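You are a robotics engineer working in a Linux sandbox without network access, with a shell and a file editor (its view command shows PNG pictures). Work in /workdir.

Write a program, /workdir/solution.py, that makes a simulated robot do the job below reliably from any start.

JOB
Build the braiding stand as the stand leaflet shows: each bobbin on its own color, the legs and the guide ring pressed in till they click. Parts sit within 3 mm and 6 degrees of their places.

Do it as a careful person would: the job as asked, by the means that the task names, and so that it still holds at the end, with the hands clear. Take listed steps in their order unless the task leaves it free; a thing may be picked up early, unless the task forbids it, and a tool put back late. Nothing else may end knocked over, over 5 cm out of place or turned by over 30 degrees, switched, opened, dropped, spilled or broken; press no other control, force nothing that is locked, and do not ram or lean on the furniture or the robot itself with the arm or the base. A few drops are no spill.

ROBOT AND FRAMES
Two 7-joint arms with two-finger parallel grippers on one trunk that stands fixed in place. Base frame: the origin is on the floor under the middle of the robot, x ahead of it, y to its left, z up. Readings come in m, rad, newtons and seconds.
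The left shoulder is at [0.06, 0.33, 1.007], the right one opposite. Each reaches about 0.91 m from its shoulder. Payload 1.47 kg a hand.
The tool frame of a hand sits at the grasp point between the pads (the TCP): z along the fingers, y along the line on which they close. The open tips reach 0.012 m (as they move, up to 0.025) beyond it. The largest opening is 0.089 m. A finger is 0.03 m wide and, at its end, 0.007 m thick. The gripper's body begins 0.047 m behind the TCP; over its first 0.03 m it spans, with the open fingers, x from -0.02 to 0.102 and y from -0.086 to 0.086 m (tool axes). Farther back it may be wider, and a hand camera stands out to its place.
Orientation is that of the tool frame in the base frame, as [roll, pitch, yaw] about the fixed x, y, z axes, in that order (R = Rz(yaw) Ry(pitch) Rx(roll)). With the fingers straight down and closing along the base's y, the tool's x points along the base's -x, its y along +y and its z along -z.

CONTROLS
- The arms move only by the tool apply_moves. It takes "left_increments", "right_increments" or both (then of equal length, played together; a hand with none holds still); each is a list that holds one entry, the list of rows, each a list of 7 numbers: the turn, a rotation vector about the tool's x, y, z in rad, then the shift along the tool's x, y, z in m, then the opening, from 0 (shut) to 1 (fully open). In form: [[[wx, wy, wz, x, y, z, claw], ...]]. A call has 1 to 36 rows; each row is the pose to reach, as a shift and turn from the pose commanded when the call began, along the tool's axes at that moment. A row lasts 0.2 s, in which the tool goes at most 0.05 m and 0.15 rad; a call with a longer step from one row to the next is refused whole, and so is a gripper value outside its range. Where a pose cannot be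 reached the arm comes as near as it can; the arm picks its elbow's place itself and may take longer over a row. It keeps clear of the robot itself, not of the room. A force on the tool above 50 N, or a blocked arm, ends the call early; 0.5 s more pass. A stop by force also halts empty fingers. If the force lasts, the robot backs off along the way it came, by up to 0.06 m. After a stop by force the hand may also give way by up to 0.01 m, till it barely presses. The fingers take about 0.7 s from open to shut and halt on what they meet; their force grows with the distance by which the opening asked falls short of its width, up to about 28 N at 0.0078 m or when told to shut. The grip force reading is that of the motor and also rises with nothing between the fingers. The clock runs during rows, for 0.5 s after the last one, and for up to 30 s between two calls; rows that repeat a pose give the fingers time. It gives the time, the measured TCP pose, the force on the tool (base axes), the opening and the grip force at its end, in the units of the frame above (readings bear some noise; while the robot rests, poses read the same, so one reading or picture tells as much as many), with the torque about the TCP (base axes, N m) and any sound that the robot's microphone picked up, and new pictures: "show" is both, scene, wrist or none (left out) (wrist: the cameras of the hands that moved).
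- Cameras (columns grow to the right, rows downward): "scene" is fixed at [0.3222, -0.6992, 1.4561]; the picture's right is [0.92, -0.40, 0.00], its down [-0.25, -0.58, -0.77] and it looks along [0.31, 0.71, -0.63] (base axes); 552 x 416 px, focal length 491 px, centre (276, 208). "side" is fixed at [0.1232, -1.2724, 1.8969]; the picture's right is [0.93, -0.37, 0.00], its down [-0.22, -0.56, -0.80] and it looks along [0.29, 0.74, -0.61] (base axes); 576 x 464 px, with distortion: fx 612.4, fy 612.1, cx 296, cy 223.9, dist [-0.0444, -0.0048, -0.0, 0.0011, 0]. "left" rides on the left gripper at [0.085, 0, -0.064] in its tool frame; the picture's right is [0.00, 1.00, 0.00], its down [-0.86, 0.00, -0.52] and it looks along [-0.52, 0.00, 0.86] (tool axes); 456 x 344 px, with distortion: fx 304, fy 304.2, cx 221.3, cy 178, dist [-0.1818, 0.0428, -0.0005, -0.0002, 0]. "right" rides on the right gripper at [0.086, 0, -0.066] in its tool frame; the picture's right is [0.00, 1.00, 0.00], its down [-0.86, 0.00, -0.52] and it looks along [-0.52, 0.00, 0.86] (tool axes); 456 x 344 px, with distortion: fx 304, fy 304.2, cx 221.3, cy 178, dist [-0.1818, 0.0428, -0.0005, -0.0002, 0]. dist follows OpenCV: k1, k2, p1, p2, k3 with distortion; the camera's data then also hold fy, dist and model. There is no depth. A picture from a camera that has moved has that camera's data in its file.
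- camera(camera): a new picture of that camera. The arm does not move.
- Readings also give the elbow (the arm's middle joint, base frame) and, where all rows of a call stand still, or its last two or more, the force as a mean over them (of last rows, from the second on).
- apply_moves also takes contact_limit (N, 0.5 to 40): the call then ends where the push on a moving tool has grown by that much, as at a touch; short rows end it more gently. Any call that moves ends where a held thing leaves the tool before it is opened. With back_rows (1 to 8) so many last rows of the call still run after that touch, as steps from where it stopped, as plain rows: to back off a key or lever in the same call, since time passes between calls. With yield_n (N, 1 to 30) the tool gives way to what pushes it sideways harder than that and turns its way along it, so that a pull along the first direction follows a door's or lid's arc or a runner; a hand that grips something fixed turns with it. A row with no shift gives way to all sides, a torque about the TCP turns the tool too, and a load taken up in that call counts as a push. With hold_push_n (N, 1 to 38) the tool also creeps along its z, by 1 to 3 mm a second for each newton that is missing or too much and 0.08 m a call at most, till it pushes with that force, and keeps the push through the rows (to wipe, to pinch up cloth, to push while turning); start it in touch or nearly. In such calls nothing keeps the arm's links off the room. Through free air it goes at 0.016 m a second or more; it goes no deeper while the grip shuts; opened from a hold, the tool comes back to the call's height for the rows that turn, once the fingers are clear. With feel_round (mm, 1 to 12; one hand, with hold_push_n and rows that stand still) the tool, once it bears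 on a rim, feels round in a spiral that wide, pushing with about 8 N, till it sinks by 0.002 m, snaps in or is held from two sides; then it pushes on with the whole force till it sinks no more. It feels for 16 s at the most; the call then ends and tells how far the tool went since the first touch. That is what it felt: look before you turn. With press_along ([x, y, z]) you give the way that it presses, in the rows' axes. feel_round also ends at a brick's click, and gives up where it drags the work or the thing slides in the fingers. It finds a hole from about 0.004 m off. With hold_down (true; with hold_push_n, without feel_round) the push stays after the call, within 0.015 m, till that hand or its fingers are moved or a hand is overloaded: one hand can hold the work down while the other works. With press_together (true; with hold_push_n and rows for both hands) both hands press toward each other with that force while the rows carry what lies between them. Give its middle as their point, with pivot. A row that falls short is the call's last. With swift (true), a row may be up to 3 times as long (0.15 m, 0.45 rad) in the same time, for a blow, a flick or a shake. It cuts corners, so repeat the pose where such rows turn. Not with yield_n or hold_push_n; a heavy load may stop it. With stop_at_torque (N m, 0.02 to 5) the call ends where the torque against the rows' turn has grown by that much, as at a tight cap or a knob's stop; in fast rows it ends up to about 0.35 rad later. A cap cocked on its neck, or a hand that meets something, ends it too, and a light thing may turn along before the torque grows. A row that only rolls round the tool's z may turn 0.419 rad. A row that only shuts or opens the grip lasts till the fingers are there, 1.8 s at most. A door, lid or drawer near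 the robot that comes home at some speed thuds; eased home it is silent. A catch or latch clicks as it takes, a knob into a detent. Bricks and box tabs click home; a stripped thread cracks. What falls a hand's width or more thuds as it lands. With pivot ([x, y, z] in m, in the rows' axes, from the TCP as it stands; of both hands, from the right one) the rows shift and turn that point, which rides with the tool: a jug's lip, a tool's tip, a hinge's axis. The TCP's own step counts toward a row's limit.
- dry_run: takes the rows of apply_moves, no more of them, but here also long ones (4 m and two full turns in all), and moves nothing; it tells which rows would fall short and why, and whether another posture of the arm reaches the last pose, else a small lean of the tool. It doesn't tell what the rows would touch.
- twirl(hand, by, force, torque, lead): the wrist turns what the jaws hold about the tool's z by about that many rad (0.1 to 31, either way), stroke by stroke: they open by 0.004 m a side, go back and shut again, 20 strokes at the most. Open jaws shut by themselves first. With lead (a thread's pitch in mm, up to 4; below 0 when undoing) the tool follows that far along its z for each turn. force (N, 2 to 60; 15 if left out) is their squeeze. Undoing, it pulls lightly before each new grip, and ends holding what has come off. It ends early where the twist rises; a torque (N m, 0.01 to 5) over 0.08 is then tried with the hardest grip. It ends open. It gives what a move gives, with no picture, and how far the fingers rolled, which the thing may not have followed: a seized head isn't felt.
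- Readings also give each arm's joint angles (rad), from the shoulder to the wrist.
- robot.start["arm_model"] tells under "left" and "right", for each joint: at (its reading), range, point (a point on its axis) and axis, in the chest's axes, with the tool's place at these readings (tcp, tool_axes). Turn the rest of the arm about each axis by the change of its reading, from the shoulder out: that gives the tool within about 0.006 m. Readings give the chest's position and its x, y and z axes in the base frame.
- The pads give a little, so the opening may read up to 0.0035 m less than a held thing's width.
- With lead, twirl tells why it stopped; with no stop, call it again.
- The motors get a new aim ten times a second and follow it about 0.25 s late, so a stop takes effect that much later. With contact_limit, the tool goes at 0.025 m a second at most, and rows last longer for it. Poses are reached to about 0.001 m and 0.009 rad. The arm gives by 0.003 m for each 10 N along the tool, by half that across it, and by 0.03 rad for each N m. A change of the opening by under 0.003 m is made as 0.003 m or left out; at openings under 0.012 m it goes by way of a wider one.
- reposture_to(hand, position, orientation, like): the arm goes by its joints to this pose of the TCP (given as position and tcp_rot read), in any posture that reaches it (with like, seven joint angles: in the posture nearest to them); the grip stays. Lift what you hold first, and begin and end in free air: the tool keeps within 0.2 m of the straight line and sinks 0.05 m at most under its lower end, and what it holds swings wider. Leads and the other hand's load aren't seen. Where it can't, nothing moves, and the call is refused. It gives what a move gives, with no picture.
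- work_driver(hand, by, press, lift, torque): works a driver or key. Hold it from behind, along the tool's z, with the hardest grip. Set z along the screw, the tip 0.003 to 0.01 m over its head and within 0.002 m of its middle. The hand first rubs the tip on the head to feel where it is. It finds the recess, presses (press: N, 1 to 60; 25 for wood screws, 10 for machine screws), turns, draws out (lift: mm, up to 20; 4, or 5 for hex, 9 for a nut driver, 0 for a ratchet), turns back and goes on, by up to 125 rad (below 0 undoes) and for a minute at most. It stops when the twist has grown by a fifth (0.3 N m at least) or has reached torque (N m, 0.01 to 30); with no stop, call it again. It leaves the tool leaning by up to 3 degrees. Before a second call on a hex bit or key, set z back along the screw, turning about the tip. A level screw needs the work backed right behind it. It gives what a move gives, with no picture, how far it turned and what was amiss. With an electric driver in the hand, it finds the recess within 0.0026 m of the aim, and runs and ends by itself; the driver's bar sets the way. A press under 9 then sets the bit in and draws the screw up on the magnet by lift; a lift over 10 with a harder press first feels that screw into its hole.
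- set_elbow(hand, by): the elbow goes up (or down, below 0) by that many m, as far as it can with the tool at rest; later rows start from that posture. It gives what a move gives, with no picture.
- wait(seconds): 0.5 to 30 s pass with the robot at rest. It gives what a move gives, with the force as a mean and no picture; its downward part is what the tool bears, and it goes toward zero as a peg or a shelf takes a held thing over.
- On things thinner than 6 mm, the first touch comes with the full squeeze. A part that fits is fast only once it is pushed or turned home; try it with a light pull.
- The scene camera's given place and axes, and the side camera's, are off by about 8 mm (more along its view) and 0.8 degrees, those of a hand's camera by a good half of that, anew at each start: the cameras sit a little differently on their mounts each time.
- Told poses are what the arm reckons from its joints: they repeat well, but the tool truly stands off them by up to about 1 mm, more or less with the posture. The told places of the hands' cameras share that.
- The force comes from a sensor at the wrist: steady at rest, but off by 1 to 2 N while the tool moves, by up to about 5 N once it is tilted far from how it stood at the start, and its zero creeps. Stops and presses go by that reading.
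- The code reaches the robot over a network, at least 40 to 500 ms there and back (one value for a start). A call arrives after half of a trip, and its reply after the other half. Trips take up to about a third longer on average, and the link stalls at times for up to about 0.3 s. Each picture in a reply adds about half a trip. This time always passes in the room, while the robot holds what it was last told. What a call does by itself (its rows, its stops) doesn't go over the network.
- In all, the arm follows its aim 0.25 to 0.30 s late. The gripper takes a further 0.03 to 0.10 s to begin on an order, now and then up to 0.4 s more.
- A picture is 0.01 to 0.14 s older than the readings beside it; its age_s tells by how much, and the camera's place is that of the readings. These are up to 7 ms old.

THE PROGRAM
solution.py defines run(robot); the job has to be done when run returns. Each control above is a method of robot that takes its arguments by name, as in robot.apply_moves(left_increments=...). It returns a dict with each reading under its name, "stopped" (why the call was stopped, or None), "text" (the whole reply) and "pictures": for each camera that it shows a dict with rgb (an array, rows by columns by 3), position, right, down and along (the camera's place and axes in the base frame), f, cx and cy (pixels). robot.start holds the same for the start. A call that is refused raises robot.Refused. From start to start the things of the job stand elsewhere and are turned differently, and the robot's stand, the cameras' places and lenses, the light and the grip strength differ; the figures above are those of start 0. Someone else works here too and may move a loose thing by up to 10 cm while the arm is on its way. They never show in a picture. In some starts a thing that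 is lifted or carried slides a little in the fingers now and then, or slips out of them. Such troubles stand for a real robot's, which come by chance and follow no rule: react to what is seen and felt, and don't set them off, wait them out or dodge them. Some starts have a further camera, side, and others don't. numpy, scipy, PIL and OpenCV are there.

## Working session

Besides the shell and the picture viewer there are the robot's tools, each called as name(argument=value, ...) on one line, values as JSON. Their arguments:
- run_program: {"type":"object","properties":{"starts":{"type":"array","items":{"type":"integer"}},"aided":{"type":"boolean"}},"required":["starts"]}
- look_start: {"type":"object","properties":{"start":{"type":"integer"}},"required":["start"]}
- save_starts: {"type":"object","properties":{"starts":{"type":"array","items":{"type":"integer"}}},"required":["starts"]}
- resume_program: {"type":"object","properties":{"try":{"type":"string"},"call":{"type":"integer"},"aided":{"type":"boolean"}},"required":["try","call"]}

Start 0 reads:
time: 0.0
left_position: [0.4795, 0.2333, 1.0063]
left_tcp_rot: [3.14, 0.0, 3.141]
left_contact_force: [0.0, 0.0, 0.0]
left_ft_torque: [0.0, 0.0, 0.0]
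left_opening: 0.0888
left_gripper_force: 0.0
left_joint angles: [1.375, -0.323, -1.028, 2.084, -0.291, 1.243, -2.674]
left_elbow: [0.091, 0.4049, 1.293]
right_position: [0.3716, -0.1232, 1.0884]
right_tcp_rot: [3.141, 0.0, -3.141]
right_contact_force: [0.0, 0.0, 0.0]
right_ft_torque: [0.0, 0.0, 0.0]
right_opening: 0.0888
right_gripper_force: 0.0
right_joint angles: [1.052, -0.382, -0.374, 2.042, -0.138, 1.459, -2.423]
right_elbow: [0.0448, -0.395, 1.2971]
chest position: [0.0001, 0.0001, 1.007]
chest axes: [[1.0, -0.0002, 0.0], [0.0002, 1.0, 0.0], [0.0, 0.0, 1.0]]
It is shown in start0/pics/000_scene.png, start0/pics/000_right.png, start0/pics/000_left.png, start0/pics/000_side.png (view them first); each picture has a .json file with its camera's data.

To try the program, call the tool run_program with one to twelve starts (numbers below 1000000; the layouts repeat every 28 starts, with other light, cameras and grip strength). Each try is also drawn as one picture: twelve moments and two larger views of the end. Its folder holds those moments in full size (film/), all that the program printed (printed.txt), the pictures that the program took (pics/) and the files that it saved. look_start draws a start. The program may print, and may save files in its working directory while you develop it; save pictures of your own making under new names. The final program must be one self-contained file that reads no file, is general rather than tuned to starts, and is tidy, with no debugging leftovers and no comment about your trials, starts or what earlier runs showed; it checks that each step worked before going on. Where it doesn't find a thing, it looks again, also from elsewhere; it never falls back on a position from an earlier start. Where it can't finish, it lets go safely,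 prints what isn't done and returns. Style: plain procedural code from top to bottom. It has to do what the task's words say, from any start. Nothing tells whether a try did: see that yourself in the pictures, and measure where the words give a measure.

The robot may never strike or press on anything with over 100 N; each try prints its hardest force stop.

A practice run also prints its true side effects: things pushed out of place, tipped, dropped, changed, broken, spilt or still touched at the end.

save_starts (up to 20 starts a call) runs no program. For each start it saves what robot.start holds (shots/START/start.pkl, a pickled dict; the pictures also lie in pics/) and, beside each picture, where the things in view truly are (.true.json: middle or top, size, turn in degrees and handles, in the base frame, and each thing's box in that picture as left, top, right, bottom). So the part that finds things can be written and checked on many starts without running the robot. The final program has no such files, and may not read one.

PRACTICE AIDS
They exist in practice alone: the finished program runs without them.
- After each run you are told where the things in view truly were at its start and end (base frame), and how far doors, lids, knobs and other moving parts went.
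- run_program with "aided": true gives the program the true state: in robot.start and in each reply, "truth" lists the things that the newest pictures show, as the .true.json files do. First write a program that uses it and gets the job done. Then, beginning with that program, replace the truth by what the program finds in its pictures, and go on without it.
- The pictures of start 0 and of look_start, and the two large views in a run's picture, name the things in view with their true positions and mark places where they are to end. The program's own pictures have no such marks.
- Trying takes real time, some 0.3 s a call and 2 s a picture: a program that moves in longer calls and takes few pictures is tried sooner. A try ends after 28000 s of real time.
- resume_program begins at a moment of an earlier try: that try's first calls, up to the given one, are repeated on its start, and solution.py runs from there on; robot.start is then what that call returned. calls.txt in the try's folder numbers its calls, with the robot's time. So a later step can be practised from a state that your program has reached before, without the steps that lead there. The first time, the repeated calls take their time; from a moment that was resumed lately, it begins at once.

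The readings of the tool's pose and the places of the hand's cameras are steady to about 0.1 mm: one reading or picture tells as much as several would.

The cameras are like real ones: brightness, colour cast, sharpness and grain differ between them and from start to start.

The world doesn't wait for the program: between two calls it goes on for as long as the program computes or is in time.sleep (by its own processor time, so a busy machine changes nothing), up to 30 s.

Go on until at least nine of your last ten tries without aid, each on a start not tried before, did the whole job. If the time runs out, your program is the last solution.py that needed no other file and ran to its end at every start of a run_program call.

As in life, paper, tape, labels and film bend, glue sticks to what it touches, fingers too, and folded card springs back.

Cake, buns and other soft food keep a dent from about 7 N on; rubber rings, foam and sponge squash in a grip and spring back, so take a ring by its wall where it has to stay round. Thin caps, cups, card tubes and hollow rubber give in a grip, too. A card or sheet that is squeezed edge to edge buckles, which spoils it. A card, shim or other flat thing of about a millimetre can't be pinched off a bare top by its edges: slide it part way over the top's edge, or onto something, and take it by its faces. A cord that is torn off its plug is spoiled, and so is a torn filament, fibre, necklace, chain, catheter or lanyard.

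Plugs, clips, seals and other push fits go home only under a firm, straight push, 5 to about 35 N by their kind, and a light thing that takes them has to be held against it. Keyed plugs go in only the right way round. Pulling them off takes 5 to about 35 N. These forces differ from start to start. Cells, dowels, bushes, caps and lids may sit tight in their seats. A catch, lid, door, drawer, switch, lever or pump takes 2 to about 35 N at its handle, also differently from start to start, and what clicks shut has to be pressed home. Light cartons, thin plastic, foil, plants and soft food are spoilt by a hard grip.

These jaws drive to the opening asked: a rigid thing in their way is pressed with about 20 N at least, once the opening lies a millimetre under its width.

```bash
cd /workdir; ls -laR . | head -50; cat start0/pics/*.json; nproc; free -g; python3 -c "import cv2, scipy, numpy; print(cv2.__version__, scipy.__version__, numpy.__version__)"
```

```text
.:
total 16
drwxr-xr-x  4 agent agent 4096 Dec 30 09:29 .
drwxr-xr-x 22 root  root  4096 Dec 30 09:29 ..
drwxr-xr-x  2 agent agent 4096 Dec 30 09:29 pics
drwxr-xr-x  3 agent agent 4096 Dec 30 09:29 start0

./pics:
total 8
drwxr-xr-x 2 agent agent 4096 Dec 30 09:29 .
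drwxr-xr-x 4 agent agent 4096 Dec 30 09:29 ..

./start0:
total 12
drwxr-xr-x 3 agent agent 4096 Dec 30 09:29 .
drwxr-xr-x 4 agent agent 4096 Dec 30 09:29 ..
drwxr-xr-x 2 agent agent 4096 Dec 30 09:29 pics

./start0/pics:
total 1212
drwxr-xr-x 2 agent agent   4096 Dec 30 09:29 .
drwxr-xr-x 3 agent agent   4096 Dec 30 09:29 ..
-rw-r--r-- 1 agent agent    276 Jan  1  1970 000_left.json
-rw-r--r-- 1 agent agent 199642 Jan  1  1970 000_left.png
-rw-r--r-- 1 agent agent    277 Jan  1  1970 000_right.json
-rw-r--r-- 1 agent agent 239440 Jan  1  1970 000_right.png
-rw-r--r-- 1 agent agent    197 Jan  1  1970 000_scene.json
-rw-r--r-- 1 agent agent 359297 Jan  1  1970 000_scene.png
-rw-r--r-- 1 agent agent    275 Jan  1  1970 000_side.json
-rw-r--r-- 1 agent agent 412796 Jan  1  1970 000_side.png
{"position": [0.3948, 0.2328, 1.0707], "right": [0.0011, 1.0, 0.0007], "down": [0.8567, -0.0013, 0.5157], "along": [0.5157, -0.0001, -0.8567], "f": 304.0, "cx": 221.3, "cy": 178.0, "fy": 304.2, "dist": [-0.1818, 0.0428, -0.0005, -0.0002, 0], "model": "radial", "age_s": 0.047}{"position": [0.2851, -0.1232, 1.1539], "right": [0.001, 1.0, -0.0001], "down": [0.8566, -0.0008, 0.5161], "along": [0.5161, -0.0006, -0.8566], "f": 304.0, "cx": 221.3, "cy": 178.0, "fy": 304.2, "dist": [-0.1818, 0.0428, -0.0005, -0.0002, 0], "model": "radial", "age_s": 0.015}{"position": [0.3222, -0.6992, 1.4561], "right": [0.9167, -0.3997, 0.0], "down": [-0.2528, -0.5797, -0.7746], "along": [0.3096, 0.71, -0.6324], "f": 490.6, "cx": 276.0, "cy": 208.0, "age_s": 0.049}{"position": [0.1232, -1.2724, 1.8969], "right": [0.9287, -0.3707, 0.0], "down": [-0.2246, -0.5628, -0.7955], "along": [0.2949, 0.7388, -0.606], "f": 612.4, "cx": 296.0, "cy": 223.9, "fy": 612.1, "dist": [-0.0444, -0.0048, -0.0, 0.0011, 0], "model": "radial",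 "age_s": 0.046}2
               total        used        free      shared  buff/cache   available
Mem:               3           0           3           0           0           3
Swap:              0           0           0
4.12.0 1.16.1 2.3.5
```

View /workdir/start0/pics/000_scene.png

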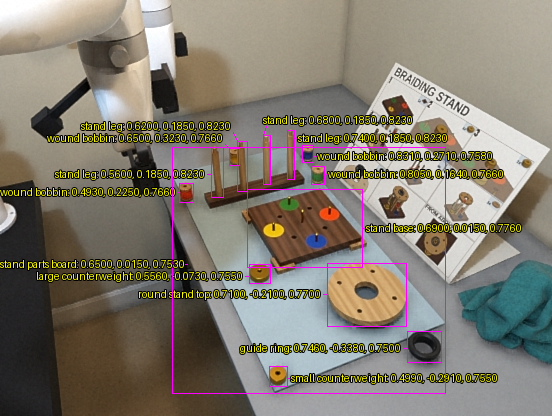

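View /workdir/start0/pics/000_right.png

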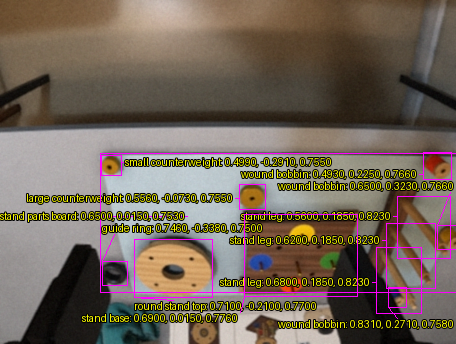

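View /workdir/start0/pics/000_left.png

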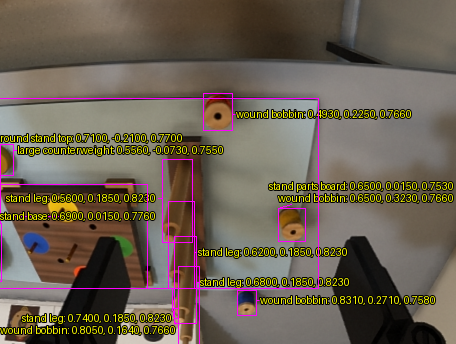

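View /workdir/start0/pics/000_side.png

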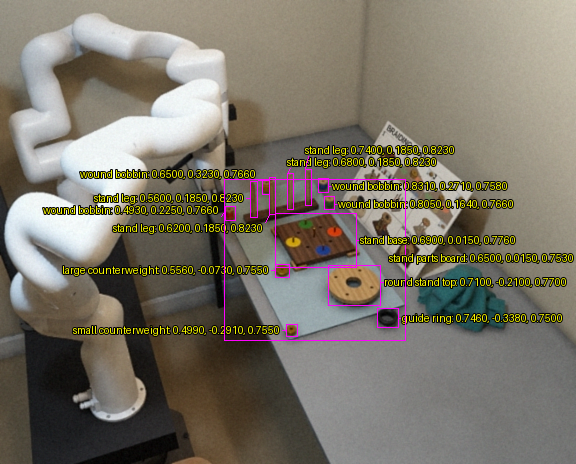

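save_starts(starts=[0,1,2,3,4,5,6,7,8,9,10,11,12,13,14,15,16,17,18,19])

```text
shots/0: start.pkl, pics/000_scene.true.json, pics/000_right.true.json, pics/000_left.true.json, pics/000_side.true.json
shots/1: start.pkl, pics/000_scene.true.json, pics/000_right.true.json, pics/000_left.true.json, pics/000_side.true.json
shots/2: start.pkl, pics/000_scene.true.json, pics/000_right.true.json, pics/000_left.true.json, pics/000_side.true.json
shots/3: start.pkl, pics/000_scene.true.json, pics/000_right.true.json, pics/000_left.true.json, pics/000_side.true.json
shots/4: start.pkl, pics/000_scene.true.json, pics/000_right.true.json, pics/000_left.true.json, pics/000_side.true.json
shots/5: start.pkl, pics/000_scene.true.json, pics/000_right.true.json, pics/000_left.true.json, pics/000_side.true.json
shots/6: start.pkl, pics/000_scene.true.json, pics/000_right.true.json, pics/000_left.true.json, pics/000_side.true.json
shots/7: start.pkl, pics/000_scene.true.json, pics/000_right.true.json, pics/000_left.true.json, pics/000_side.true.json
shots/8: start.pkl, pics/000_scene.true.json, pics/000_right.true.json, pics/000_left.true.json, pics/000_side.true.json
shots/9: start.pkl, pics/000_scene.true.json, pics/000_right.true.json, pics/000_left.true.json, pics/000_side.true.json
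shots/10: start.pkl, pics/000_scene.true.json, pics/000_right.true.json, pics/000_left.true.json, pics/000_side.true.json
shots/11: start.pkl, pics/000_scene.true.json, pics/000_right.true.json, pics/000_left.true.json, pics/000_side.true.json
shots/12: start.pkl, pics/000_scene.true.json, pics/000_right.true.json, pics/000_left.true.json, pics/000_side.true.json
shots/13: start.pkl, pics/000_scene.true.json, pics/000_right.true.json, pics/000_left.true.json, pics/000_side.true.json
shots/14: start.pkl, pics/000_scene.true.json, pics/000_right.true.json, pics/000_left.true.json, pics/000_side.true.json
shots/15: start.pkl, pics/000_scene.true.json, pics/000_right.true.json, pics/000_left.true.json, pics/000_side.true.json
shots/16: start.pkl, pics/000_scene.true.json, pics/000_right.true.json, pics/000_left.true.json, pics/000_side.true.json
shots/17: start.pkl, pics/000_scene.true.json, pics/000_right.true.json, pics/000_left.true.json, pics/000_side.true.json
shots/18: start.pkl, pics/000_scene.true.json, pics/000_right.true.json, pics/000_left.true.json, pics/000_side.true.json
shots/19: start.pkl, pics/000_scene.true.json, pics/000_right.true.json, pics/000_left.true.json, pics/000_side.true.json
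```

save_starts(starts=[20,21,22,23,24,25,26,27])

```text
shots/20: start.pkl, pics/000_scene.true.json, pics/000_right.true.json, pics/000_left.true.json, pics/000_side.true.json
shots/21: start.pkl, pics/000_scene.true.json, pics/000_right.true.json, pics/000_left.true.json, pics/000_side.true.json
shots/22: start.pkl, pics/000_scene.true.json, pics/000_right.true.json, pics/000_left.true.json, pics/000_side.true.json
shots/23: start.pkl, pics/000_scene.true.json, pics/000_right.true.json, pics/000_left.true.json, pics/000_side.true.json
shots/24: start.pkl, pics/000_scene.true.json, pics/000_right.true.json, pics/000_left.true.json, pics/000_side.true.json
shots/25: start.pkl, pics/000_scene.true.json, pics/000_right.true.json, pics/000_left.true.json, pics/000_side.true.json
shots/26: start.pkl, pics/000_scene.true.json, pics/000_right.true.json, pics/000_left.true.json, pics/000_side.true.json
shots/27: start.pkl, pics/000_scene.true.json, pics/000_right.true.json, pics/000_left.true.json, pics/000_side.true.json
```

```bash
cd /workdir; ls shots/0 shots/0/pics; python3 -c "
import json,pickle
print(json.dumps(json.load(open('shots/0/pics/000_scene.true.json')),indent=0)[:6000].replace('\n',' '))
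s=pickle.load(open('shots/0/start.pkl','rb'))
for k,v in s.items():
    if k!='pictures': print(k, v)
for k,v in s['pictures'].items(): print(k,{a:(b if a!='rgb' else b.shape) for a,b in v.items()})
"
```

```text
shots/0:
pics
start.pkl

shots/0/pics:
000_left.json
000_left.png
000_left.true.json
000_right.json
000_right.png
000_right.true.json
000_scene.json
000_scene.png
000_scene.true.json
000_side.json
000_side.png
000_side.true.json
{ "time_s": 0.0, "things": [ { "name": "large counterweight", "centre": [ 0.556, -0.073, 0.755 ], "size": [ 0.04, 0.04, 0.014 ], "yaw": -117.0, "tilt": 0, "foot_top_z": [ 0.748, 0.762 ], "box": [ 249, 264, 270, 283 ] }, { "name": "small counterweight", "centre": [ 0.499, -0.291, 0.755 ], "size": [ 0.028, 0.028, 0.014 ], "yaw": -81.0, "tilt": 0, "foot_top_z": [ 0.748, 0.762 ], "box": [ 269, 366, 287, 386 ] }, { "name": "wound bobbin", "centre": [ 0.831, 0.271, 0.758 ], "size": [ 0.03, 0.03, 0.036 ], "yaw": -146.0, "tilt": 0, "foot_top_z": [ 0.74, 0.776 ], "box": [ 302, 145, 313, 162 ] }, { "name": "wound bobbin", "centre": [ 0.493, 0.225, 0.766 ], "size": [ 0.03, 0.03, 0.036 ], "yaw": 153.0, "tilt": 0, "foot_top_z": [ 0.748, 0.784 ], "box": [ 179, 183, 193, 202 ] }, { "name": "wound bobbin", "centre": [ 0.65, 0.323, 0.766 ], "size": [ 0.03, 0.03, 0.036 ], "yaw": 125.0, "tilt": 0, "foot_top_z": [ 0.748, 0.784 ], "box": [ 229, 148, 239, 165 ] }, { "name": "wound bobbin", "centre": [ 0.805, 0.164, 0.766 ], "size": [ 0.03, 0.03, 0.036 ], "yaw": -99.0, "tilt": 0, "foot_top_z": [ 0.748, 0.784 ], "box": [ 311, 166, 324, 184 ] }, { "name": "round stand top", "centre": [ 0.71, -0.21, 0.77 ], "size": [ 0.14, 0.14, 0.013 ], "yaw": -90.0, "tilt": 0, "foot_top_z": [ 0.764, 0.777 ], "box": [ 327, 263, 406, 326 ] }, { "name": "stand leg", "centre": [ 0.56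, 0.185, 0.823 ], "size": [ 0.016, 0.016, 0.142 ], "yaw": -90.0, "tilt": 0, "foot_top_z": [ 0.752, 0.894 ], "box": [ 211, 147, 223, 197 ] }, { "name": "stand leg", "centre": [ 0.62, 0.185, 0.823 ], "size": [ 0.016, 0.016, 0.142 ], "yaw": -90.0, "tilt": 0, "foot_top_z": [ 0.752, 0.894 ], "box": [ 237, 141, 247, 191 ] }, { "name": "stand leg", "centre": [ 0.68, 0.185, 0.823 ], "size": [ 0.016, 0.016, 0.142 ], "yaw": -90.0, "tilt": 0, "foot_top_z": [ 0.752, 0.894 ], "box": [ 263, 135, 270, 184 ] }, { "name": "stand leg", "centre": [ 0.74, 0.185, 0.823 ], "size": [ 0.016, 0.016, 0.142 ], "yaw": -90.0, "tilt": 0, "foot_top_z": [ 0.752, 0.894 ], "box": [ 287, 130, 294, 179 ] }, { "name": "guide ring", "centre": [ 0.746, -0.338, 0.75 ], "size": [ 0.054, 0.054, 0.021 ], "yaw": 68.0, "tilt": 0, "foot_top_z": [ 0.74, 0.761 ], "box": [ 407, 331, 441, 362 ] }, { "name": "stand parts board", "centre": [ 0.65, 0.015, 0.753 ], "size": [ 0.65, 0.33, 0.026 ], "yaw": -90.0, "tilt": 0, "foot_top_z": [ 0.74, 0.766 ], "box": [ 172, 147, 445, 393 ] }, { "name": "stand base", "centre": [ 0.69, 0.015, 0.776 ], "size": [ 0.184, 0.184, 0.056 ], "yaw": -90.0, "tilt": 0, "foot_top_z": [ 0.748, 0.804 ], "box": [ 247, 189, 362, 267 ] } ] }
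stopped None
text time: 0.0
left_position: [0.4795, 0.2333, 1.0063]
left_tcp_rot: [3.14, 0.0, 3.141]
left_contact_force: [0.0, 0.0, 0.0]
left_ft_torque: [0.0, 0.0, 0.0]
left_opening: 0.0888
left_gripper_force: 0.0
left_joint angles: [1.375, -0.323, -1.028, 2.084, -0.291, 1.243, -2.674]
left_elbow: [0.091, 0.4049, 1.293]
right_position: [0.3716, -0.1232, 1.0884]
right_tcp_rot: [3.141, 0.0, -3.141]
right_contact_force: [0.0, 0.0, 0.0]
right_ft_torque: [0.0, 0.0, 0.0]
right_opening: 0.0888
right_gripper_force: 0.0
right_joint angles: [1.052, -0.382, -0.374, 2.042, -0.138, 1.459, -2.423]
right_elbow: [0.0448, -0.395, 1.2971]
chest position: [0.0001, 0.0001, 1.007]
chest axes: [[1.0, -0.0002, 0.0], [0.0002, 1.0, 0.0], [0.0, 0.0, 1.0]]
time 0.0
left_position [0.4795, 0.2333, 1.0063]
left_tcp_rot [3.14, 0.0, 3.141]
left_contact_force [0.0, 0.0, 0.0]
left_ft_torque [0.0, 0.0, 0.0]
left_opening 0.0888
left_gripper_force 0.0
left_joint angles [1.375, -0.323, -1.028, 2.084, -0.291, 1.243, -2.674]
left_elbow [0.091, 0.4049, 1.293]
right_position [0.3716, -0.1232, 1.0884]
right_tcp_rot [3.141, 0.0, -3.141]
right_contact_force [0.0, 0.0, 0.0]
right_ft_torque [0.0, 0.0, 0.0]
right_opening 0.0888
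right_gripper_force 0.0
right_joint angles [1.052, -0.382, -0.374, 2.042, -0.138, 1.459, -2.423]
right_elbow [0.0448, -0.395, 1.2971]
chest position [0.0001, 0.0001, 1.007]
chest axes [[1.0, -0.0002, 0.0], [0.0002, 1.0, 0.0], [0.0, 0.0, 1.0]]
arm_model {'left': {'at': [1.37514, -0.32254, -1.0273, 2.08427, -0.29147, 1.2425, -2.67402], 'range': [[-3.05433, 3.05433], [-2.02458, 2.05949], [-3.05433, 3.05433], [-0.05236, 3.15905], [-3.05433, 3.05433], [-1.65806, 3.10669], [-3.05433, 3.05433]], 'point': [[0.06, 0.33, 0.0], [0.06, 0.33, 0.0], [0.0419, 0.4211, 0.2779], [0.091, 0.4046, 0.2865], [0.4118, 0.2674, 0.2461], [0.4118, 0.2674, 0.2461], [0.4796, 0.2332, 0.1491]], 'axis': [[0.0, 0.0, -1.0], [0.9809, 0.1944, 0.0], [0.0616, -0.311, -0.9484], [0.3494, 0.8968, -0.2713], [-0.8447, 0.4268, 0.3231], [0.4512, 0.8924, 0.0007], [0.0002, -0.0009, 1.0]], 'slides': [False, False, False, False, False, False, False], 'tcp': [0.4795, 0.2334, -0.0007], 'tool_axes': [[-1.0, 0.0006, 0.0002], [0.0006, 1.0, 0.0009], [-0.0002, 0.0009, -1.0]]}, 'right': {'at': [1.05243, -0.3824, -0.3735, 2.04169, -0.13736, 1.4591, -2.42269], 'range': [[-3.05433, 3.05433], [-2.02458, 2.05949], [-3.05433, 3.05433], [-0.05236, 3.15905], [-3.05433, 3.05433], [-1.65806, 3.10669], [-3.05433, 3.05433]], 'point': [[0.06, -0.33, 0.0], [0.06, -0.33, 0.0], [0.0058, -0.425, 0.2718], [0.0449, -0.3951, 0.2901], [0.3145, -0.1732, 0.3283], [0.3145, -0.1732, 0.3283], [0.3717, -0.1232, 0.2313]], 'axis': [[0.0, 0.0, 1.0], [-0.8686, 0.4955, 0.0], [-0.1849, -0.3241, 0.9278], [-0.641, 0.7554, 0.1361], [0.7478, 0.6546, -0.1112], [-0.6586, 0.7525, 0.0001], [0.0001, 0.0002, -1.0]], 'slides': [False, False, False, False, False, False, False], 'tcp': [0.3717, -0.1231, 0.0815], 'tool_axes': [[-1.0, -0.0001, -0.0001], [-0.0001, 1.0, 0.0002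], [0.0001, 0.0002, -1.0]]}}
scene {'position': array([ 0.3222, -0.6992,  1.4561]), 'right': array([ 0.9167, -0.3997,  0.    ]), 'down': array([-0.2528, -0.5797, -0.7746]), 'along': array([ 0.3096,  0.71  , -0.6324]), 'f': 490.6, 'cx': 276.0, 'cy': 208.0, 'age_s': 0.049, 'rgb': (416, 552, 3)}
right {'position': array([ 0.2851, -0.1232,  1.1539]), 'right': array([ 1.e-03,  1.e+00, -1.e-04]), 'down': array([ 8.566e-01, -8.000e-04,  5.161e-01]), 'along': array([ 5.161e-01, -6.000e-04, -8.566e-01]), 'f': 304.0, 'cx': 221.3, 'cy': 178.0, 'fy': 304.2, 'dist': array([-0.1818,  0.0428, -0.0005, -0.0002,  0.    ]), 'model': 'radial', 'age_s': 0.015, 'rgb': (344, 456, 3)}
left {'position': array([0.3948, 0.2328, 1.0707]), 'right': array([1.1e-03, 1.0e+00, 7.0e-04]), 'down': array([ 0.8567, -0.0013,  0.5157]), 'along': array([ 5.157e-01, -1.000e-04, -8.567e-01]), 'f': 304.0, 'cx': 221.3, 'cy': 178.0, 'fy': 304.2, 'dist': array([-0.1818,  0.0428, -0.0005, -0.0002,  0.    ]), 'model': 'radial', 'age_s': 0.047, 'rgb': (344, 456, 3)}
side {'position': array([ 0.1232, -1.2724,  1.8969]), 'right': array([ 0.9287, -0.3707,  0.    ]), 'down': array([-0.2246, -0.5628, -0.7955]), 'along': array([ 0.2949,  0.7388, -0.606 ]), 'f': 612.4, 'cx': 296.0, 'cy': 223.9, 'fy': 612.1, 'dist': array([-0.0444, -0.0048, -0.    ,  0.0011,  0.    ]), 'model': 'radial', 'age_s': 0.046, 'rgb': (464, 576, 3)}
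```

```bash
cd /workdir; mkdir -p v; python3 -c "
import cv2,numpy as np
for g in range(0,28,6):
    ims=[cv2.imread(f'shots/{i}/pics/000_scene.png') for i in range(g,min(28,g+6))]
    while len(ims)<6: ims.append(ims[0]*0)
    cv2.imwrite(f'v/sc{g}.png',np.vstack([np.hstack(ims[:3]),np.hstack(ims[3:])]))
im=cv2.imread('shots/0/pics/000_scene.png')
cv2.imwrite('v/z.png',cv2.resize(im[50:400,160:530],None,fx=4,fy=4,interpolation=cv2.INTER_CUBIC))
"
```

```text
(no output)
```

View /workdir/v/z.png

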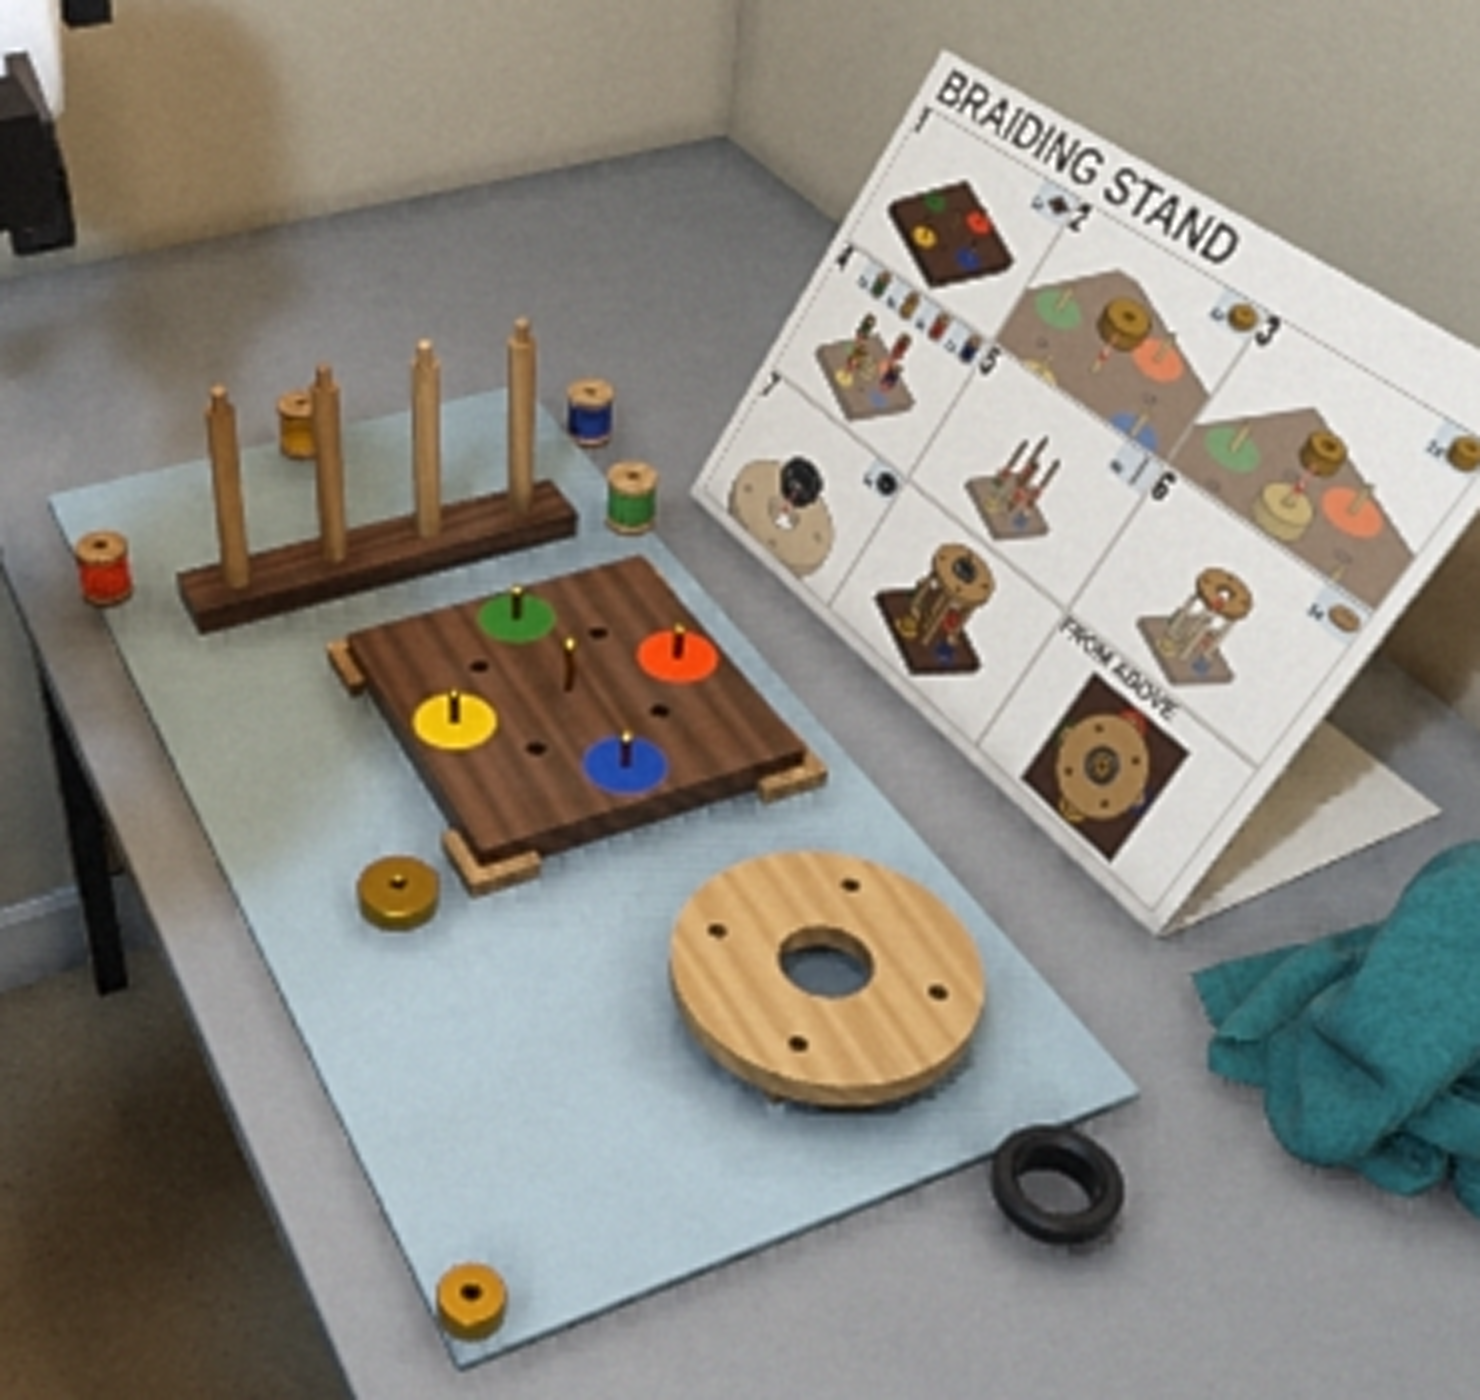

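View /workdir/v/sc0.png

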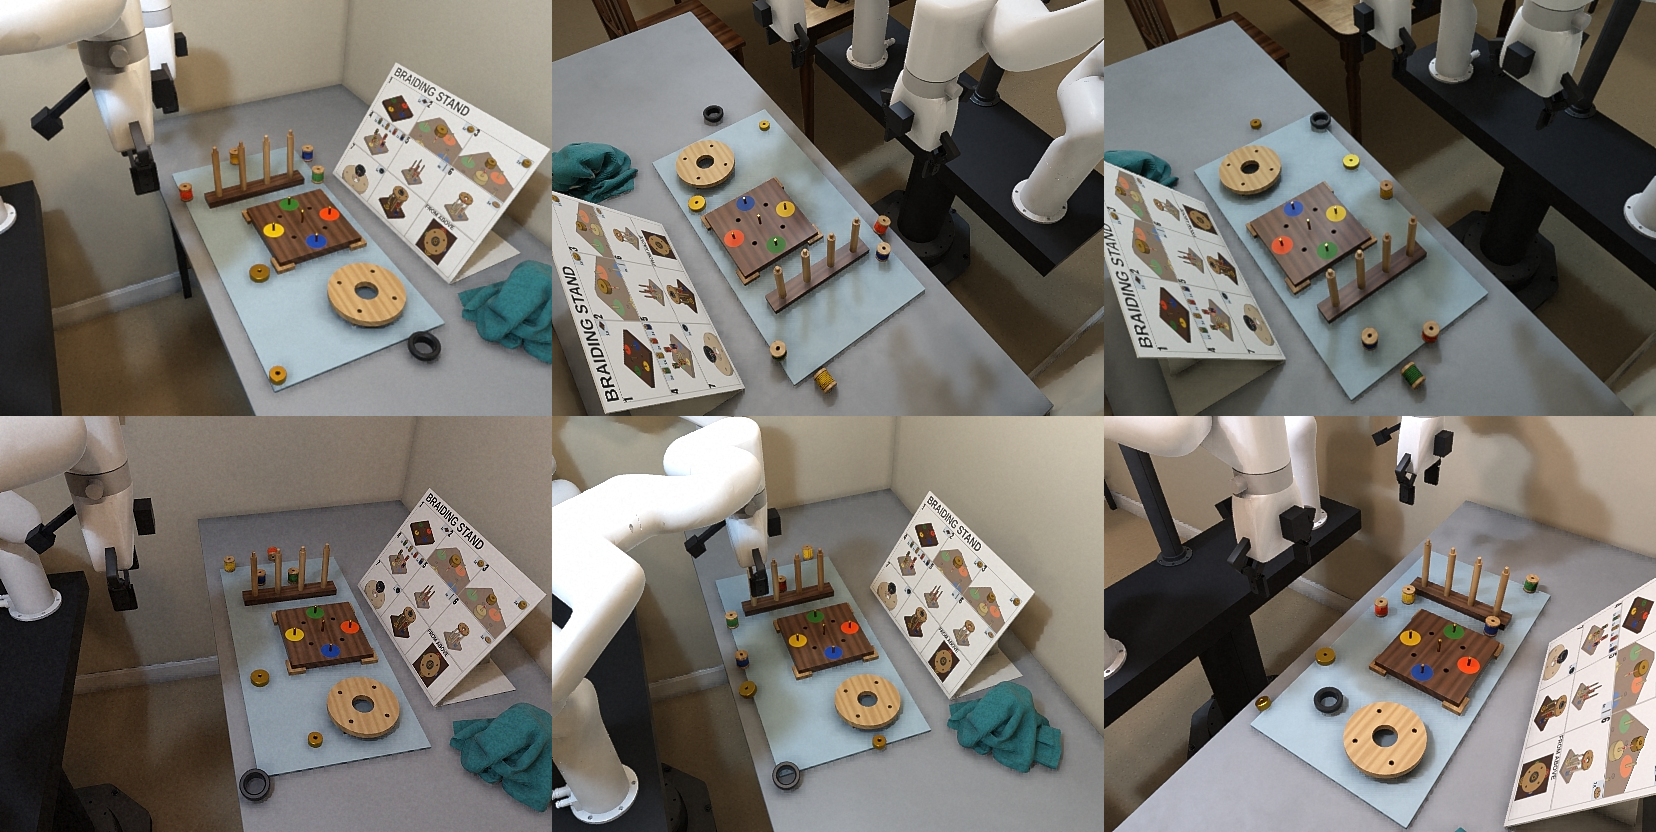

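```bash
cd /workdir; python3 -c "
import json,pickle,glob
for i in range(28):
    T={}
    for c in ['scene','side','left','right']:
        try: d=json.load(open(f'shots/{i}/pics/000_{c}.true.json'))
        except: continue
        for t in d['things']:
            T[(t['name'],tuple(t['centre']))]=t
    s=pickle.load(open(f'shots/{i}/start.pkl','rb'))
    print('---',i,list(s['pictures']),s['left_position'],s['right_position'],s['chest position'])
    for k in sorted(T):
        t=T[k]
        if t['name']=='stand leg' and i>0: 
            print('   leg',t['centre'],end='');continue
        print('  ',t['name'],t['centre'],t['size'],t['yaw'],t['tilt'],t['foot_top_z'], {a:b for a,b in t.items() if a not in ['name','centre','size','yaw','tilt','foot_top_z','box']})
    print()
" > v/all.txt; head -150 v/all.txt
```

```text
--- 0 ['scene', 'right', 'left', 'side'] [0.4795, 0.2333, 1.0063] [0.3716, -0.1232, 1.0884] [0.0001, 0.0001, 1.007]
   guide ring [0.746, -0.338, 0.75] [0.054, 0.054, 0.021] 68.0 0 [0.74, 0.761] {}
   large counterweight [0.556, -0.073, 0.755] [0.04, 0.04, 0.014] -117.0 0 [0.748, 0.762] {}
   round stand top [0.71, -0.21, 0.77] [0.14, 0.14, 0.013] -90.0 0 [0.764, 0.777] {}
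   small counterweight [0.499, -0.291, 0.755] [0.028, 0.028, 0.014] -81.0 0 [0.748, 0.762] {}
   stand base [0.69, 0.015, 0.776] [0.184, 0.184, 0.056] -90.0 0 [0.748, 0.804] {}
   stand leg [0.56, 0.185, 0.823] [0.016, 0.016, 0.142] -90.0 0 [0.752, 0.894] {}
   stand leg [0.62, 0.185, 0.823] [0.016, 0.016, 0.142] -90.0 0 [0.752, 0.894] {}
   stand leg [0.68, 0.185, 0.823] [0.016, 0.016, 0.142] -90.0 0 [0.752, 0.894] {}
   stand leg [0.74, 0.185, 0.823] [0.016, 0.016, 0.142] -90.0 0 [0.752, 0.894] {}
   stand parts board [0.65, 0.015, 0.753] [0.65, 0.33, 0.026] -90.0 0 [0.74, 0.766] {}
   wound bobbin [0.493, 0.225, 0.766] [0.03, 0.03, 0.036] 153.0 0 [0.748, 0.784] {}
   wound bobbin [0.65, 0.323, 0.766] [0.03, 0.03, 0.036] 125.0 0 [0.748, 0.784] {}
   wound bobbin [0.805, 0.164, 0.766] [0.03, 0.03, 0.036] -99.0 0 [0.748, 0.784] {}
   wound bobbin [0.831, 0.271, 0.758] [0.03, 0.03, 0.036] -146.0 0 [0.74, 0.776] {}

--- 1 ['scene', 'right', 'left', 'side'] [0.4182, 0.1999, 1.0427] [0.4213, -0.1899, 1.007] [-0.0002, -0.0001, 1.007]
   guide ring [0.561, -0.368, 0.75] [0.054, 0.054, 0.021] 127.0 0 [0.74, 0.761] {}
   large counterweight [0.729, -0.125, 0.755] [0.04, 0.04, 0.014] -94.0 0 [0.748, 0.762] {}
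   round stand top [0.66, -0.21, 0.77] [0.14, 0.14, 0.013] -90.0 0 [0.764, 0.777] {}
   small counterweight [0.472, -0.249, 0.755] [0.028, 0.028, 0.014] -152.0 0 [0.748, 0.762] {}
   stand base [0.64, 0.015, 0.776] [0.184, 0.184, 0.056] -90.0 0 [0.748, 0.804] {}
   leg [0.51, 0.185, 0.823]   leg [0.57, 0.185, 0.823]   leg [0.63, 0.185, 0.823]   leg [0.69, 0.185, 0.823]   stand parts board [0.6, 0.015, 0.753] [0.65, 0.33, 0.026] -90.0 0 [0.74, 0.766] {}
   wound bobbin [0.419, 0.172, 0.762] [0.03, 0.03, 0.036] 19.0 19 [0.738, 0.785] {}
   wound bobbin [0.461, 0.227, 0.766] [0.03, 0.03, 0.036] 135.0 0 [0.748, 0.784] {}
   wound bobbin [0.715, 0.367, 0.755] [0.03, 0.03, 0.036] -177.0 90 [0.737, 0.772] {}
   wound bobbin [0.756, 0.275, 0.766] [0.03, 0.03, 0.036] 157.0 0 [0.748, 0.784] {}

--- 2 ['scene', 'right', 'left', 'side'] [0.375, 0.1132, 1.0778] [0.4273, -0.1778, 1.0224] [0.0, -0.0001, 1.007]
   guide ring [0.487, -0.36, 0.758] [0.054, 0.054, 0.021] 90.0 0 [0.748, 0.769] {}
   large counterweight [0.505, -0.199, 0.755] [0.04, 0.04, 0.014] 28.0 0 [0.748, 0.762] {}
   round stand top [0.71, -0.31, 0.77] [0.14, 0.14, 0.013] -90.0 0 [0.764, 0.777] {}
   small counterweight [0.621, -0.463, 0.747] [0.028, 0.028, 0.014] 69.0 0 [0.74, 0.754] {}
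   stand base [0.69, -0.085, 0.776] [0.184, 0.184, 0.056] -90.0 0 [0.748, 0.804] {}
   leg [0.56, 0.085, 0.823]   leg [0.62, 0.085, 0.823]   leg [0.68, 0.085, 0.823]   leg [0.74, 0.085, 0.823]   stand parts board [0.65, -0.085, 0.753] [0.65, 0.33, 0.026] -90.0 0 [0.74, 0.766] {}
   wound bobbin [0.496, -0.074, 0.766] [0.03, 0.03, 0.036] 128.0 0 [0.748, 0.784] {}
   wound bobbin [0.635, 0.235, 0.766] [0.03, 0.03, 0.036] -158.0 0 [0.748, 0.784] {}
   wound bobbin [0.707, 0.273, 0.755] [0.03, 0.03, 0.036] -180.0 90 [0.737, 0.772] {}
   wound bobbin [0.73, 0.179, 0.766] [0.03, 0.03, 0.036] -135.0 0 [0.748, 0.784] {}

--- 3 ['scene', 'right', 'left', 'side'] [0.2449, 0.5583, 1.0945] [0.373, -0.1198, 1.1002] [-0.0001, -0.0001, 1.007]
   guide ring [0.526, -0.278, 0.754] [0.054, 0.054, 0.021] 8.0 12 [0.736, 0.773] {}
   large counterweight [0.576, -0.036, 0.755] [0.04, 0.04, 0.014] -94.0 0 [0.748, 0.762] {}
   round stand top [0.76, -0.16, 0.77] [0.14, 0.14, 0.013] -90.0 0 [0.764, 0.777] {}
   small counterweight [0.652, -0.208, 0.755] [0.028, 0.028, 0.014] -174.0 0 [0.748, 0.762] {}
   leg [0.61, 0.235, 0.823]   leg [0.67, 0.235, 0.823]   leg [0.73, 0.235, 0.823]   leg [0.79, 0.235, 0.823]   wound bobbin [0.563, 0.381, 0.766] [0.03, 0.03, 0.036] -32.0 0 [0.748, 0.784] {}
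   wound bobbin [0.635, 0.304, 0.766] [0.03, 0.03, 0.036] 71.0 0 [0.748, 0.784] {}
   wound bobbin [0.693, 0.425, 0.755] [0.03, 0.03, 0.036] -7.0 90 [0.734, 0.776] {}
   wound bobbin [0.723, 0.294, 0.766] [0.03, 0.03, 0.036] -40.0 0 [0.748, 0.784] {}

--- 4 ['scene', 'right', 'left', 'side'] [0.4352, 0.1569, 1.0457] [0.4179, -0.1997, 1.0836] [0.0, -0.0001, 1.007]
   guide ring [0.397, -0.42, 0.755] [0.054, 0.054, 0.021] -23.0 16 [0.737, 0.774] {}
   large counterweight [0.378, -0.178, 0.753] [0.04, 0.04, 0.014] -79.0 20 [0.738, 0.768] {}
   round stand top [0.61, -0.31, 0.77] [0.14, 0.14, 0.013] -90.0 0 [0.764, 0.777] {}
   small counterweight [0.597, -0.407, 0.755] [0.028, 0.028, 0.014] -177.0 0 [0.748, 0.762] {}
   stand base [0.59, -0.085, 0.776] [0.184, 0.184, 0.056] -90.0 0 [0.748, 0.804] {}
   leg [0.46, 0.085, 0.823]   leg [0.52, 0.085, 0.823]   leg [0.58, 0.085, 0.823]   leg [0.64, 0.085, 0.823]   stand parts board [0.55, -0.085, 0.753] [0.65, 0.33, 0.026] -90.0 0 [0.74, 0.766] {}
   wound bobbin [0.386, -0.096, 0.766] [0.03, 0.03, 0.036] -42.0 0 [0.748, 0.784] {}
   wound bobbin [0.393, 0.045, 0.766] [0.03, 0.03, 0.036] 5.0 0 [0.748, 0.784] {}
   wound bobbin [0.547, 0.141, 0.766] [0.03, 0.03, 0.036] -73.0 0 [0.748, 0.784] {}
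   wound bobbin [0.659, 0.258, 0.761] [0.03, 0.03, 0.036] 12.0 18 [0.739, 0.784] {}

--- 5 ['scene', 'right', 'left', 'side'] [0.4768, 0.241, 1.0013] [0.4445, -0.1285, 1.0116] [0.0, 0.0001, 1.0068]
   guide ring [0.527, -0.147, 0.758] [0.054, 0.054, 0.021] -43.0 0 [0.748, 0.769] {}
   large counterweight [0.451, -0.062, 0.755] [0.04, 0.04, 0.014] -5.0 0 [0.748, 0.762] {}
   round stand top [0.66, -0.16, 0.77] [0.14, 0.14, 0.013] -90.0 0 [0.764, 0.777] {}
   small counterweight [0.426, -0.215, 0.752] [0.028, 0.028, 0.014] -67.0 24 [0.738, 0.766] {}
   stand base [0.64, 0.065, 0.776] [0.184, 0.184, 0.056] -90.0 0 [0.748, 0.804] {}
   leg [0.51, 0.235, 0.823]   leg [0.57, 0.235, 0.823]   leg [0.63, 0.235, 0.823]   leg [0.69, 0.235, 0.823]   stand parts board [0.6, 0.065, 0.753] [0.65, 0.33, 0.026] -90.0 0 [0.74, 0.766] {}
   wound bobbin [0.469, 0.114, 0.766] [0.03, 0.03, 0.036] 136.0 0 [0.748, 0.784] {}
   wound bobbin [0.497, 0.184, 0.766] [0.03, 0.03, 0.036] -119.0 0 [0.748, 0.784] {}
   wound bobbin [0.698, 0.194, 0.766] [0.03, 0.03, 0.036] 36.0 0 [0.748, 0.784] {}
   wound bobbin [0.716, 0.379, 0.766] [0.03, 0.03, 0.036] -8.0 0 [0.748, 0.784] {}

--- 6 ['scene', 'right', 'left', 'side'] [0.3984, 0.235, 1.0514] [0.3886, -0.049, 1.0822] [-0.0, 0.0001, 1.0068]
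   guide ring [0.473, -0.236, 0.758] [0.054, 0.054, 0.021] 169.0 0 [0.748, 0.769] {}
   large counterweight [0.393, 0.116, 0.755] [0.04, 0.04, 0.014] 3.0 0 [0.748, 0.762] {}
   round stand top [0.61, -0.16, 0.77] [0.14, 0.14, 0.013] -90.0 0 [0.764, 0.777] {}
   small counterweight [0.38, -0.208, 0.753] [0.028, 0.028, 0.014] 130.0 35 [0.736, 0.77] {}
   stand base [0.59, 0.065, 0.776] [0.184, 0.184, 0.056] -90.0 0 [0.748, 0.804] {}
   leg [0.46, 0.235, 0.823]   leg [0.52, 0.235, 0.823]   leg [0.58, 0.235, 0.823]   leg [0.64, 0.235, 0.823]   stand parts board [0.55, 0.065, 0.753] [0.65, 0.33, 0.026] -90.0 0 [0.74, 0.766] {}
   wound bobbin [0.402, 0.319, 0.766] [0.03, 0.03, 0.036] 146.0 0 [0.748, 0.784] {}
   wound bobbin [0.589, 0.306, 0.766] [0.03, 0.03, 0.036] -70.0 0 [0.748, 0.784] {}
   wound bobbin [0.703, 0.304, 0.766] [0.03, 0.03, 0.036] -20.0 0 [0.748, 0.784] {}
   wound bobbin [0.748, 0.378, 0.755] [0.03, 0.03, 0.036] -90.0 90 [0.734, 0.776] {}

--- 7 ['scene', 'right', 'left', 'side'] [0.4843, 0.2255, 0.9972] [0.3746, -0.1135, 1.0731] [-0.0001, -0.0001, 1.007]
   guide ring [0.473, -0.222, 0.756] [0.054, 0.054, 0.021] 2.0 16 [0.738, 0.773] {}
   large counterweight [0.566, -0.127, 0.755] [0.04, 0.04, 0.014] 21.0 0 [0.748, 0.762] {}
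   round stand top [0.71, -0.21, 0.77] [0.14, 0.14, 0.013] -90.0 0 [0.764, 0.777] {}
   small counterweight [0.557, -0.235, 0.755] [0.028, 0.028, 0.014] 91.0 0 [0.748, 0.762] {}
   stand base [0.69, 0.015, 0.776] [0.184, 0.184, 0.056] -90.0 0 [0.748, 0.804] {}
   leg [0.56, 0.185, 0.823]   leg [0.62, 0.185, 0.823]   leg [0.68, 0.185, 0.823]   leg [0.74, 0.185, 0.823]   stand parts board [0.65, 0.015, 0.753] [0.65, 0.33, 0.026] -90.0 0 [0.74, 0.766] {}
   wound bobbin [0.468, 0.063, 0.758] [0.03, 0.03, 0.036] -156.0 0 [0.74, 0.776] {}
   wound bobbin [0.542, 0.266, 0.766] [0.03, 0.03, 0.036] 167.0 0 [0.748, 0.784] {}
   wound bobbin [0.646, 0.359, 0.761] [0.03, 0.03, 0.036] 47.0 15 [0.738, 0.784] {}
   wound bobbin [0.803, 0.196, 0.766] [0.03, 0.03, 0.036] 154.0 0 [0.748, 0.784] {}

--- 8 ['scene', 'right', 'left', 'side'] [0.431, 0.1681, 1.0624] [0.4209, -0.1939, 1.02] [-0.0001, 0.0, 1.0071]
   guide ring [0.48, -0.356, 0.757] [0.054, 0.054, 0.021] 170.0 23 [0.736, 0.779] {}
   large counterweight [0.469, -0.131, 0.751] [0.04, 0.04, 0.014] 21.0 14 [0.738, 0.764] {}
   round stand top [0.71, -0.31, 0.77] [0.14, 0.14, 0.013] -90.0 0 [0.764, 0.777] {}
   small counterweight [0.6, -0.343, 0.755] [0.028, 0.028, 0.014] 175.0 0 [0.748, 0.762] {}
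   stand base [0.69, -0.085, 0.776] [0.184, 0.184, 0.056] -90.0 0 [0.748, 0.804] {}
   leg [0.56, 0.085, 0.823]   leg [0.62, 0.085, 0.823]   leg [0.68, 0.085, 0.823]   leg [0.74, 0.085, 0.823]   stand parts board [0.65, -0.085, 0.753] [0.65, 0.33, 0.026] -90.0 0 [0.74, 0.766] {}
   wound bobbin [0.51, 0.274, 0.755] [0.03, 0.03, 0.036] 179.0 90 [0.737, 0.772] {}
   wound bobbin [0.668, 0.153, 0.766] [0.03, 0.03, 0.036] 18.0 0 [0.748, 0.784] {}
   wound bobbin [0.76, 0.213, 0.766] [0.03, 0.03, 0.036] 122.0 0 [0.748, 0.784] {}
   wound bobbin [0.766, 0.133, 0.766] [0.03, 0.03, 0.036] 153.0 0 [0.748, 0.784] {}

--- 9 ['scene', 'right', 'left', 'side'] [0.4366, 0.1538, 1.0711] [0.4076, -0.2187, 1.0553] [-0.0001, 0.0002, 1.0069]
   guide ring [0.523, -0.236, 0.758] [0.054, 0.054, 0.021] -70.0 0 [0.748, 0.769] {}
   large counterweight [0.471, -0.035, 0.752] [0.04, 0.04, 0.014] -94.0 15 [0.739, 0.764] {}
   round stand top [0.71, -0.26, 0.77] [0.14, 0.14, 0.013] -90.0 0 [0.764, 0.777] {}
   small counterweight [0.601, -0.374, 0.747] [0.028, 0.028, 0.014] -34.0 0 [0.74, 0.754] {}
   stand base [0.69, -0.035, 0.776] [0.184, 0.184, 0.056] -90.0 0 [0.748, 0.804] {}
   leg [0.56, 0.135, 0.823]   leg [0.62, 0.135, 0.823]   leg [0.68, 0.135, 0.823]   leg [0.74, 0.135, 0.823]   stand parts board [0.65, -0.035, 0.753] [0.65, 0.33, 0.026] -90.0 0 [0.74, 0.766] {}
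   wound bobbin [0.579, 0.179, 0.766] [0.03, 0.03, 0.036] 51.0 0 [0.748, 0.784] {}
   wound bobbin [0.61, 0.308, 0.761] [0.03, 0.03, 0.036] -161.0 17 [0.738, 0.784] {}
   wound bobbin [0.672, 0.285, 0.766] [0.03, 0.03, 0.036] 133.0 0 [0.748, 0.784] {}
   wound bobbin [0.692, 0.094, 0.766] [0.03, 0.03, 0.036] 46.0 0 [0.748, 0.784] {}

--- 10 ['scene', 'right', 'left', 'side'] [0.4239, 0.1852, 1.0579] [0.3728, -0.1208, 1.0923] [-0.0, 0.0001, 1.007]
   guide ring [0.555, -0.257, 0.758] [0.054, 0.054, 0.021] -90.0 0 [0.748, 0.769] {}
   large counterweight [0.493, -0.033, 0.755] [0.04, 0.04, 0.014] 30.0 0 [0.748, 0.762] {}
   round stand top [0.71, -0.26, 0.77] [0.14, 0.14, 0.013] -90.0 0 [0.764, 0.777] {}
   small counterweight [0.479, -0.259, 0.752] [0.028, 0.028, 0.014] 81.0 30 [0.738, 0.767] {}
   leg [0.56, 0.135, 0.823]   leg [0.62, 0.135, 0.823]   leg [0.68, 0.135, 0.823]   leg [0.74, 0.135, 0.823]   stand parts board [0.65, -0.035, 0.753] [0.65, 0.33, 0.026] -90.0 0 [0.74, 0.766] {}
   wound bobbin [0.469, 0.163, 0.761] [0.03, 0.03, 0.036] -167.0 19 [0.739, 0.784] {}
   wound bobbin [0.582, 0.19, 0.766] [0.03, 0.03, 0.036] -21.0 0 [0.748, 0.784] {}
   wound bobbin [0.645, 0.279, 0.766] [0.03, 0.03, 0.036] 19.0 0 [0.748, 0.784] {}
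   wound bobbin [0.856, 0.208, 0.755] [0.03, 0.03, 0.036] 95.0 90 [0.737, 0.772] {}

--- 11 ['scene', 'right', 'left', 'side'] [0.3728, 0.2745, 1.1019] [0.4391, -0.1466, 1.003] [-0.0, 0.0001, 1.007]
   guide ring [0.541, -0.275, 0.755] [0.054, 0.054, 0.021] 73.0 14 [0.737, 0.774] {}
   large counterweight [0.495, 0.083, 0.755] [0.04, 0.04, 0.014] -179.0 0 [0.748, 0.762] {}
   round stand top [0.71, -0.16, 0.77] [0.14, 0.14, 0.013] -90.0 0 [0.764, 0.777] {}
   small counterweight [0.622, -0.202, 0.755] [0.028, 0.028, 0.014] 36.0 0 [0.748, 0.762] {}
   stand base [0.69, 0.065, 0.776] [0.184, 0.184, 0.056] -90.0 0 [0.748, 0.804] {}
   leg [0.56, 0.235, 0.823]   leg [0.62, 0.235, 0.823]   leg [0.68, 0.235, 0.823]   leg [0.74, 0.235, 0.823]   stand parts board [0.65, 0.065, 0.753] [0.65, 0.33, 0.026] -90.0 0 [0.74, 0.766] {}
   wound bobbin [0.449, 0.248, 0.755] [0.03, 0.03, 0.036] -88.0 91 [0.734, 0.776] {}
   wound bobbin [0.491, 0.217, 0.766] [0.03, 0.03, 0.036] -37.0 0 [0.748, 0.784] {}
   wound bobbin [0.652, 0.316, 0.766] [0.03, 0.03, 0.036] 69.0 0 [0.748, 0.784] {}
   wound bobbin [0.812, 0.271, 0.766] [0.03, 0.03, 0.036] 29.0 0 [0.748, 0.784] {}

--- 12 ['scene', 'right', 'left', 'side'] [0.3757, 0.1106, 1.1001] [0.4059, -0.2222, 1.0667] [0.0, 0.0, 1.0068]
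   guide ring [0.493, -0.438, 0.75] [0.054, 0.054, 0.021] 93.0 0 [0.74, 0.761] {}
   large counterweight [0.475, -0.258, 0.752] [0.04, 0.04, 0.014] -101.0 17 [0.739, 0.766] {}
   round stand top [0.71, -0.31, 0.77] [0.14, 0.14, 0.013] -90.0 0 [0.764, 0.777] {}
   small counterweight [0.63, -0.393, 0.755] [0.028, 0.028, 0.014] 112.0 0 [0.748, 0.762] {}
```

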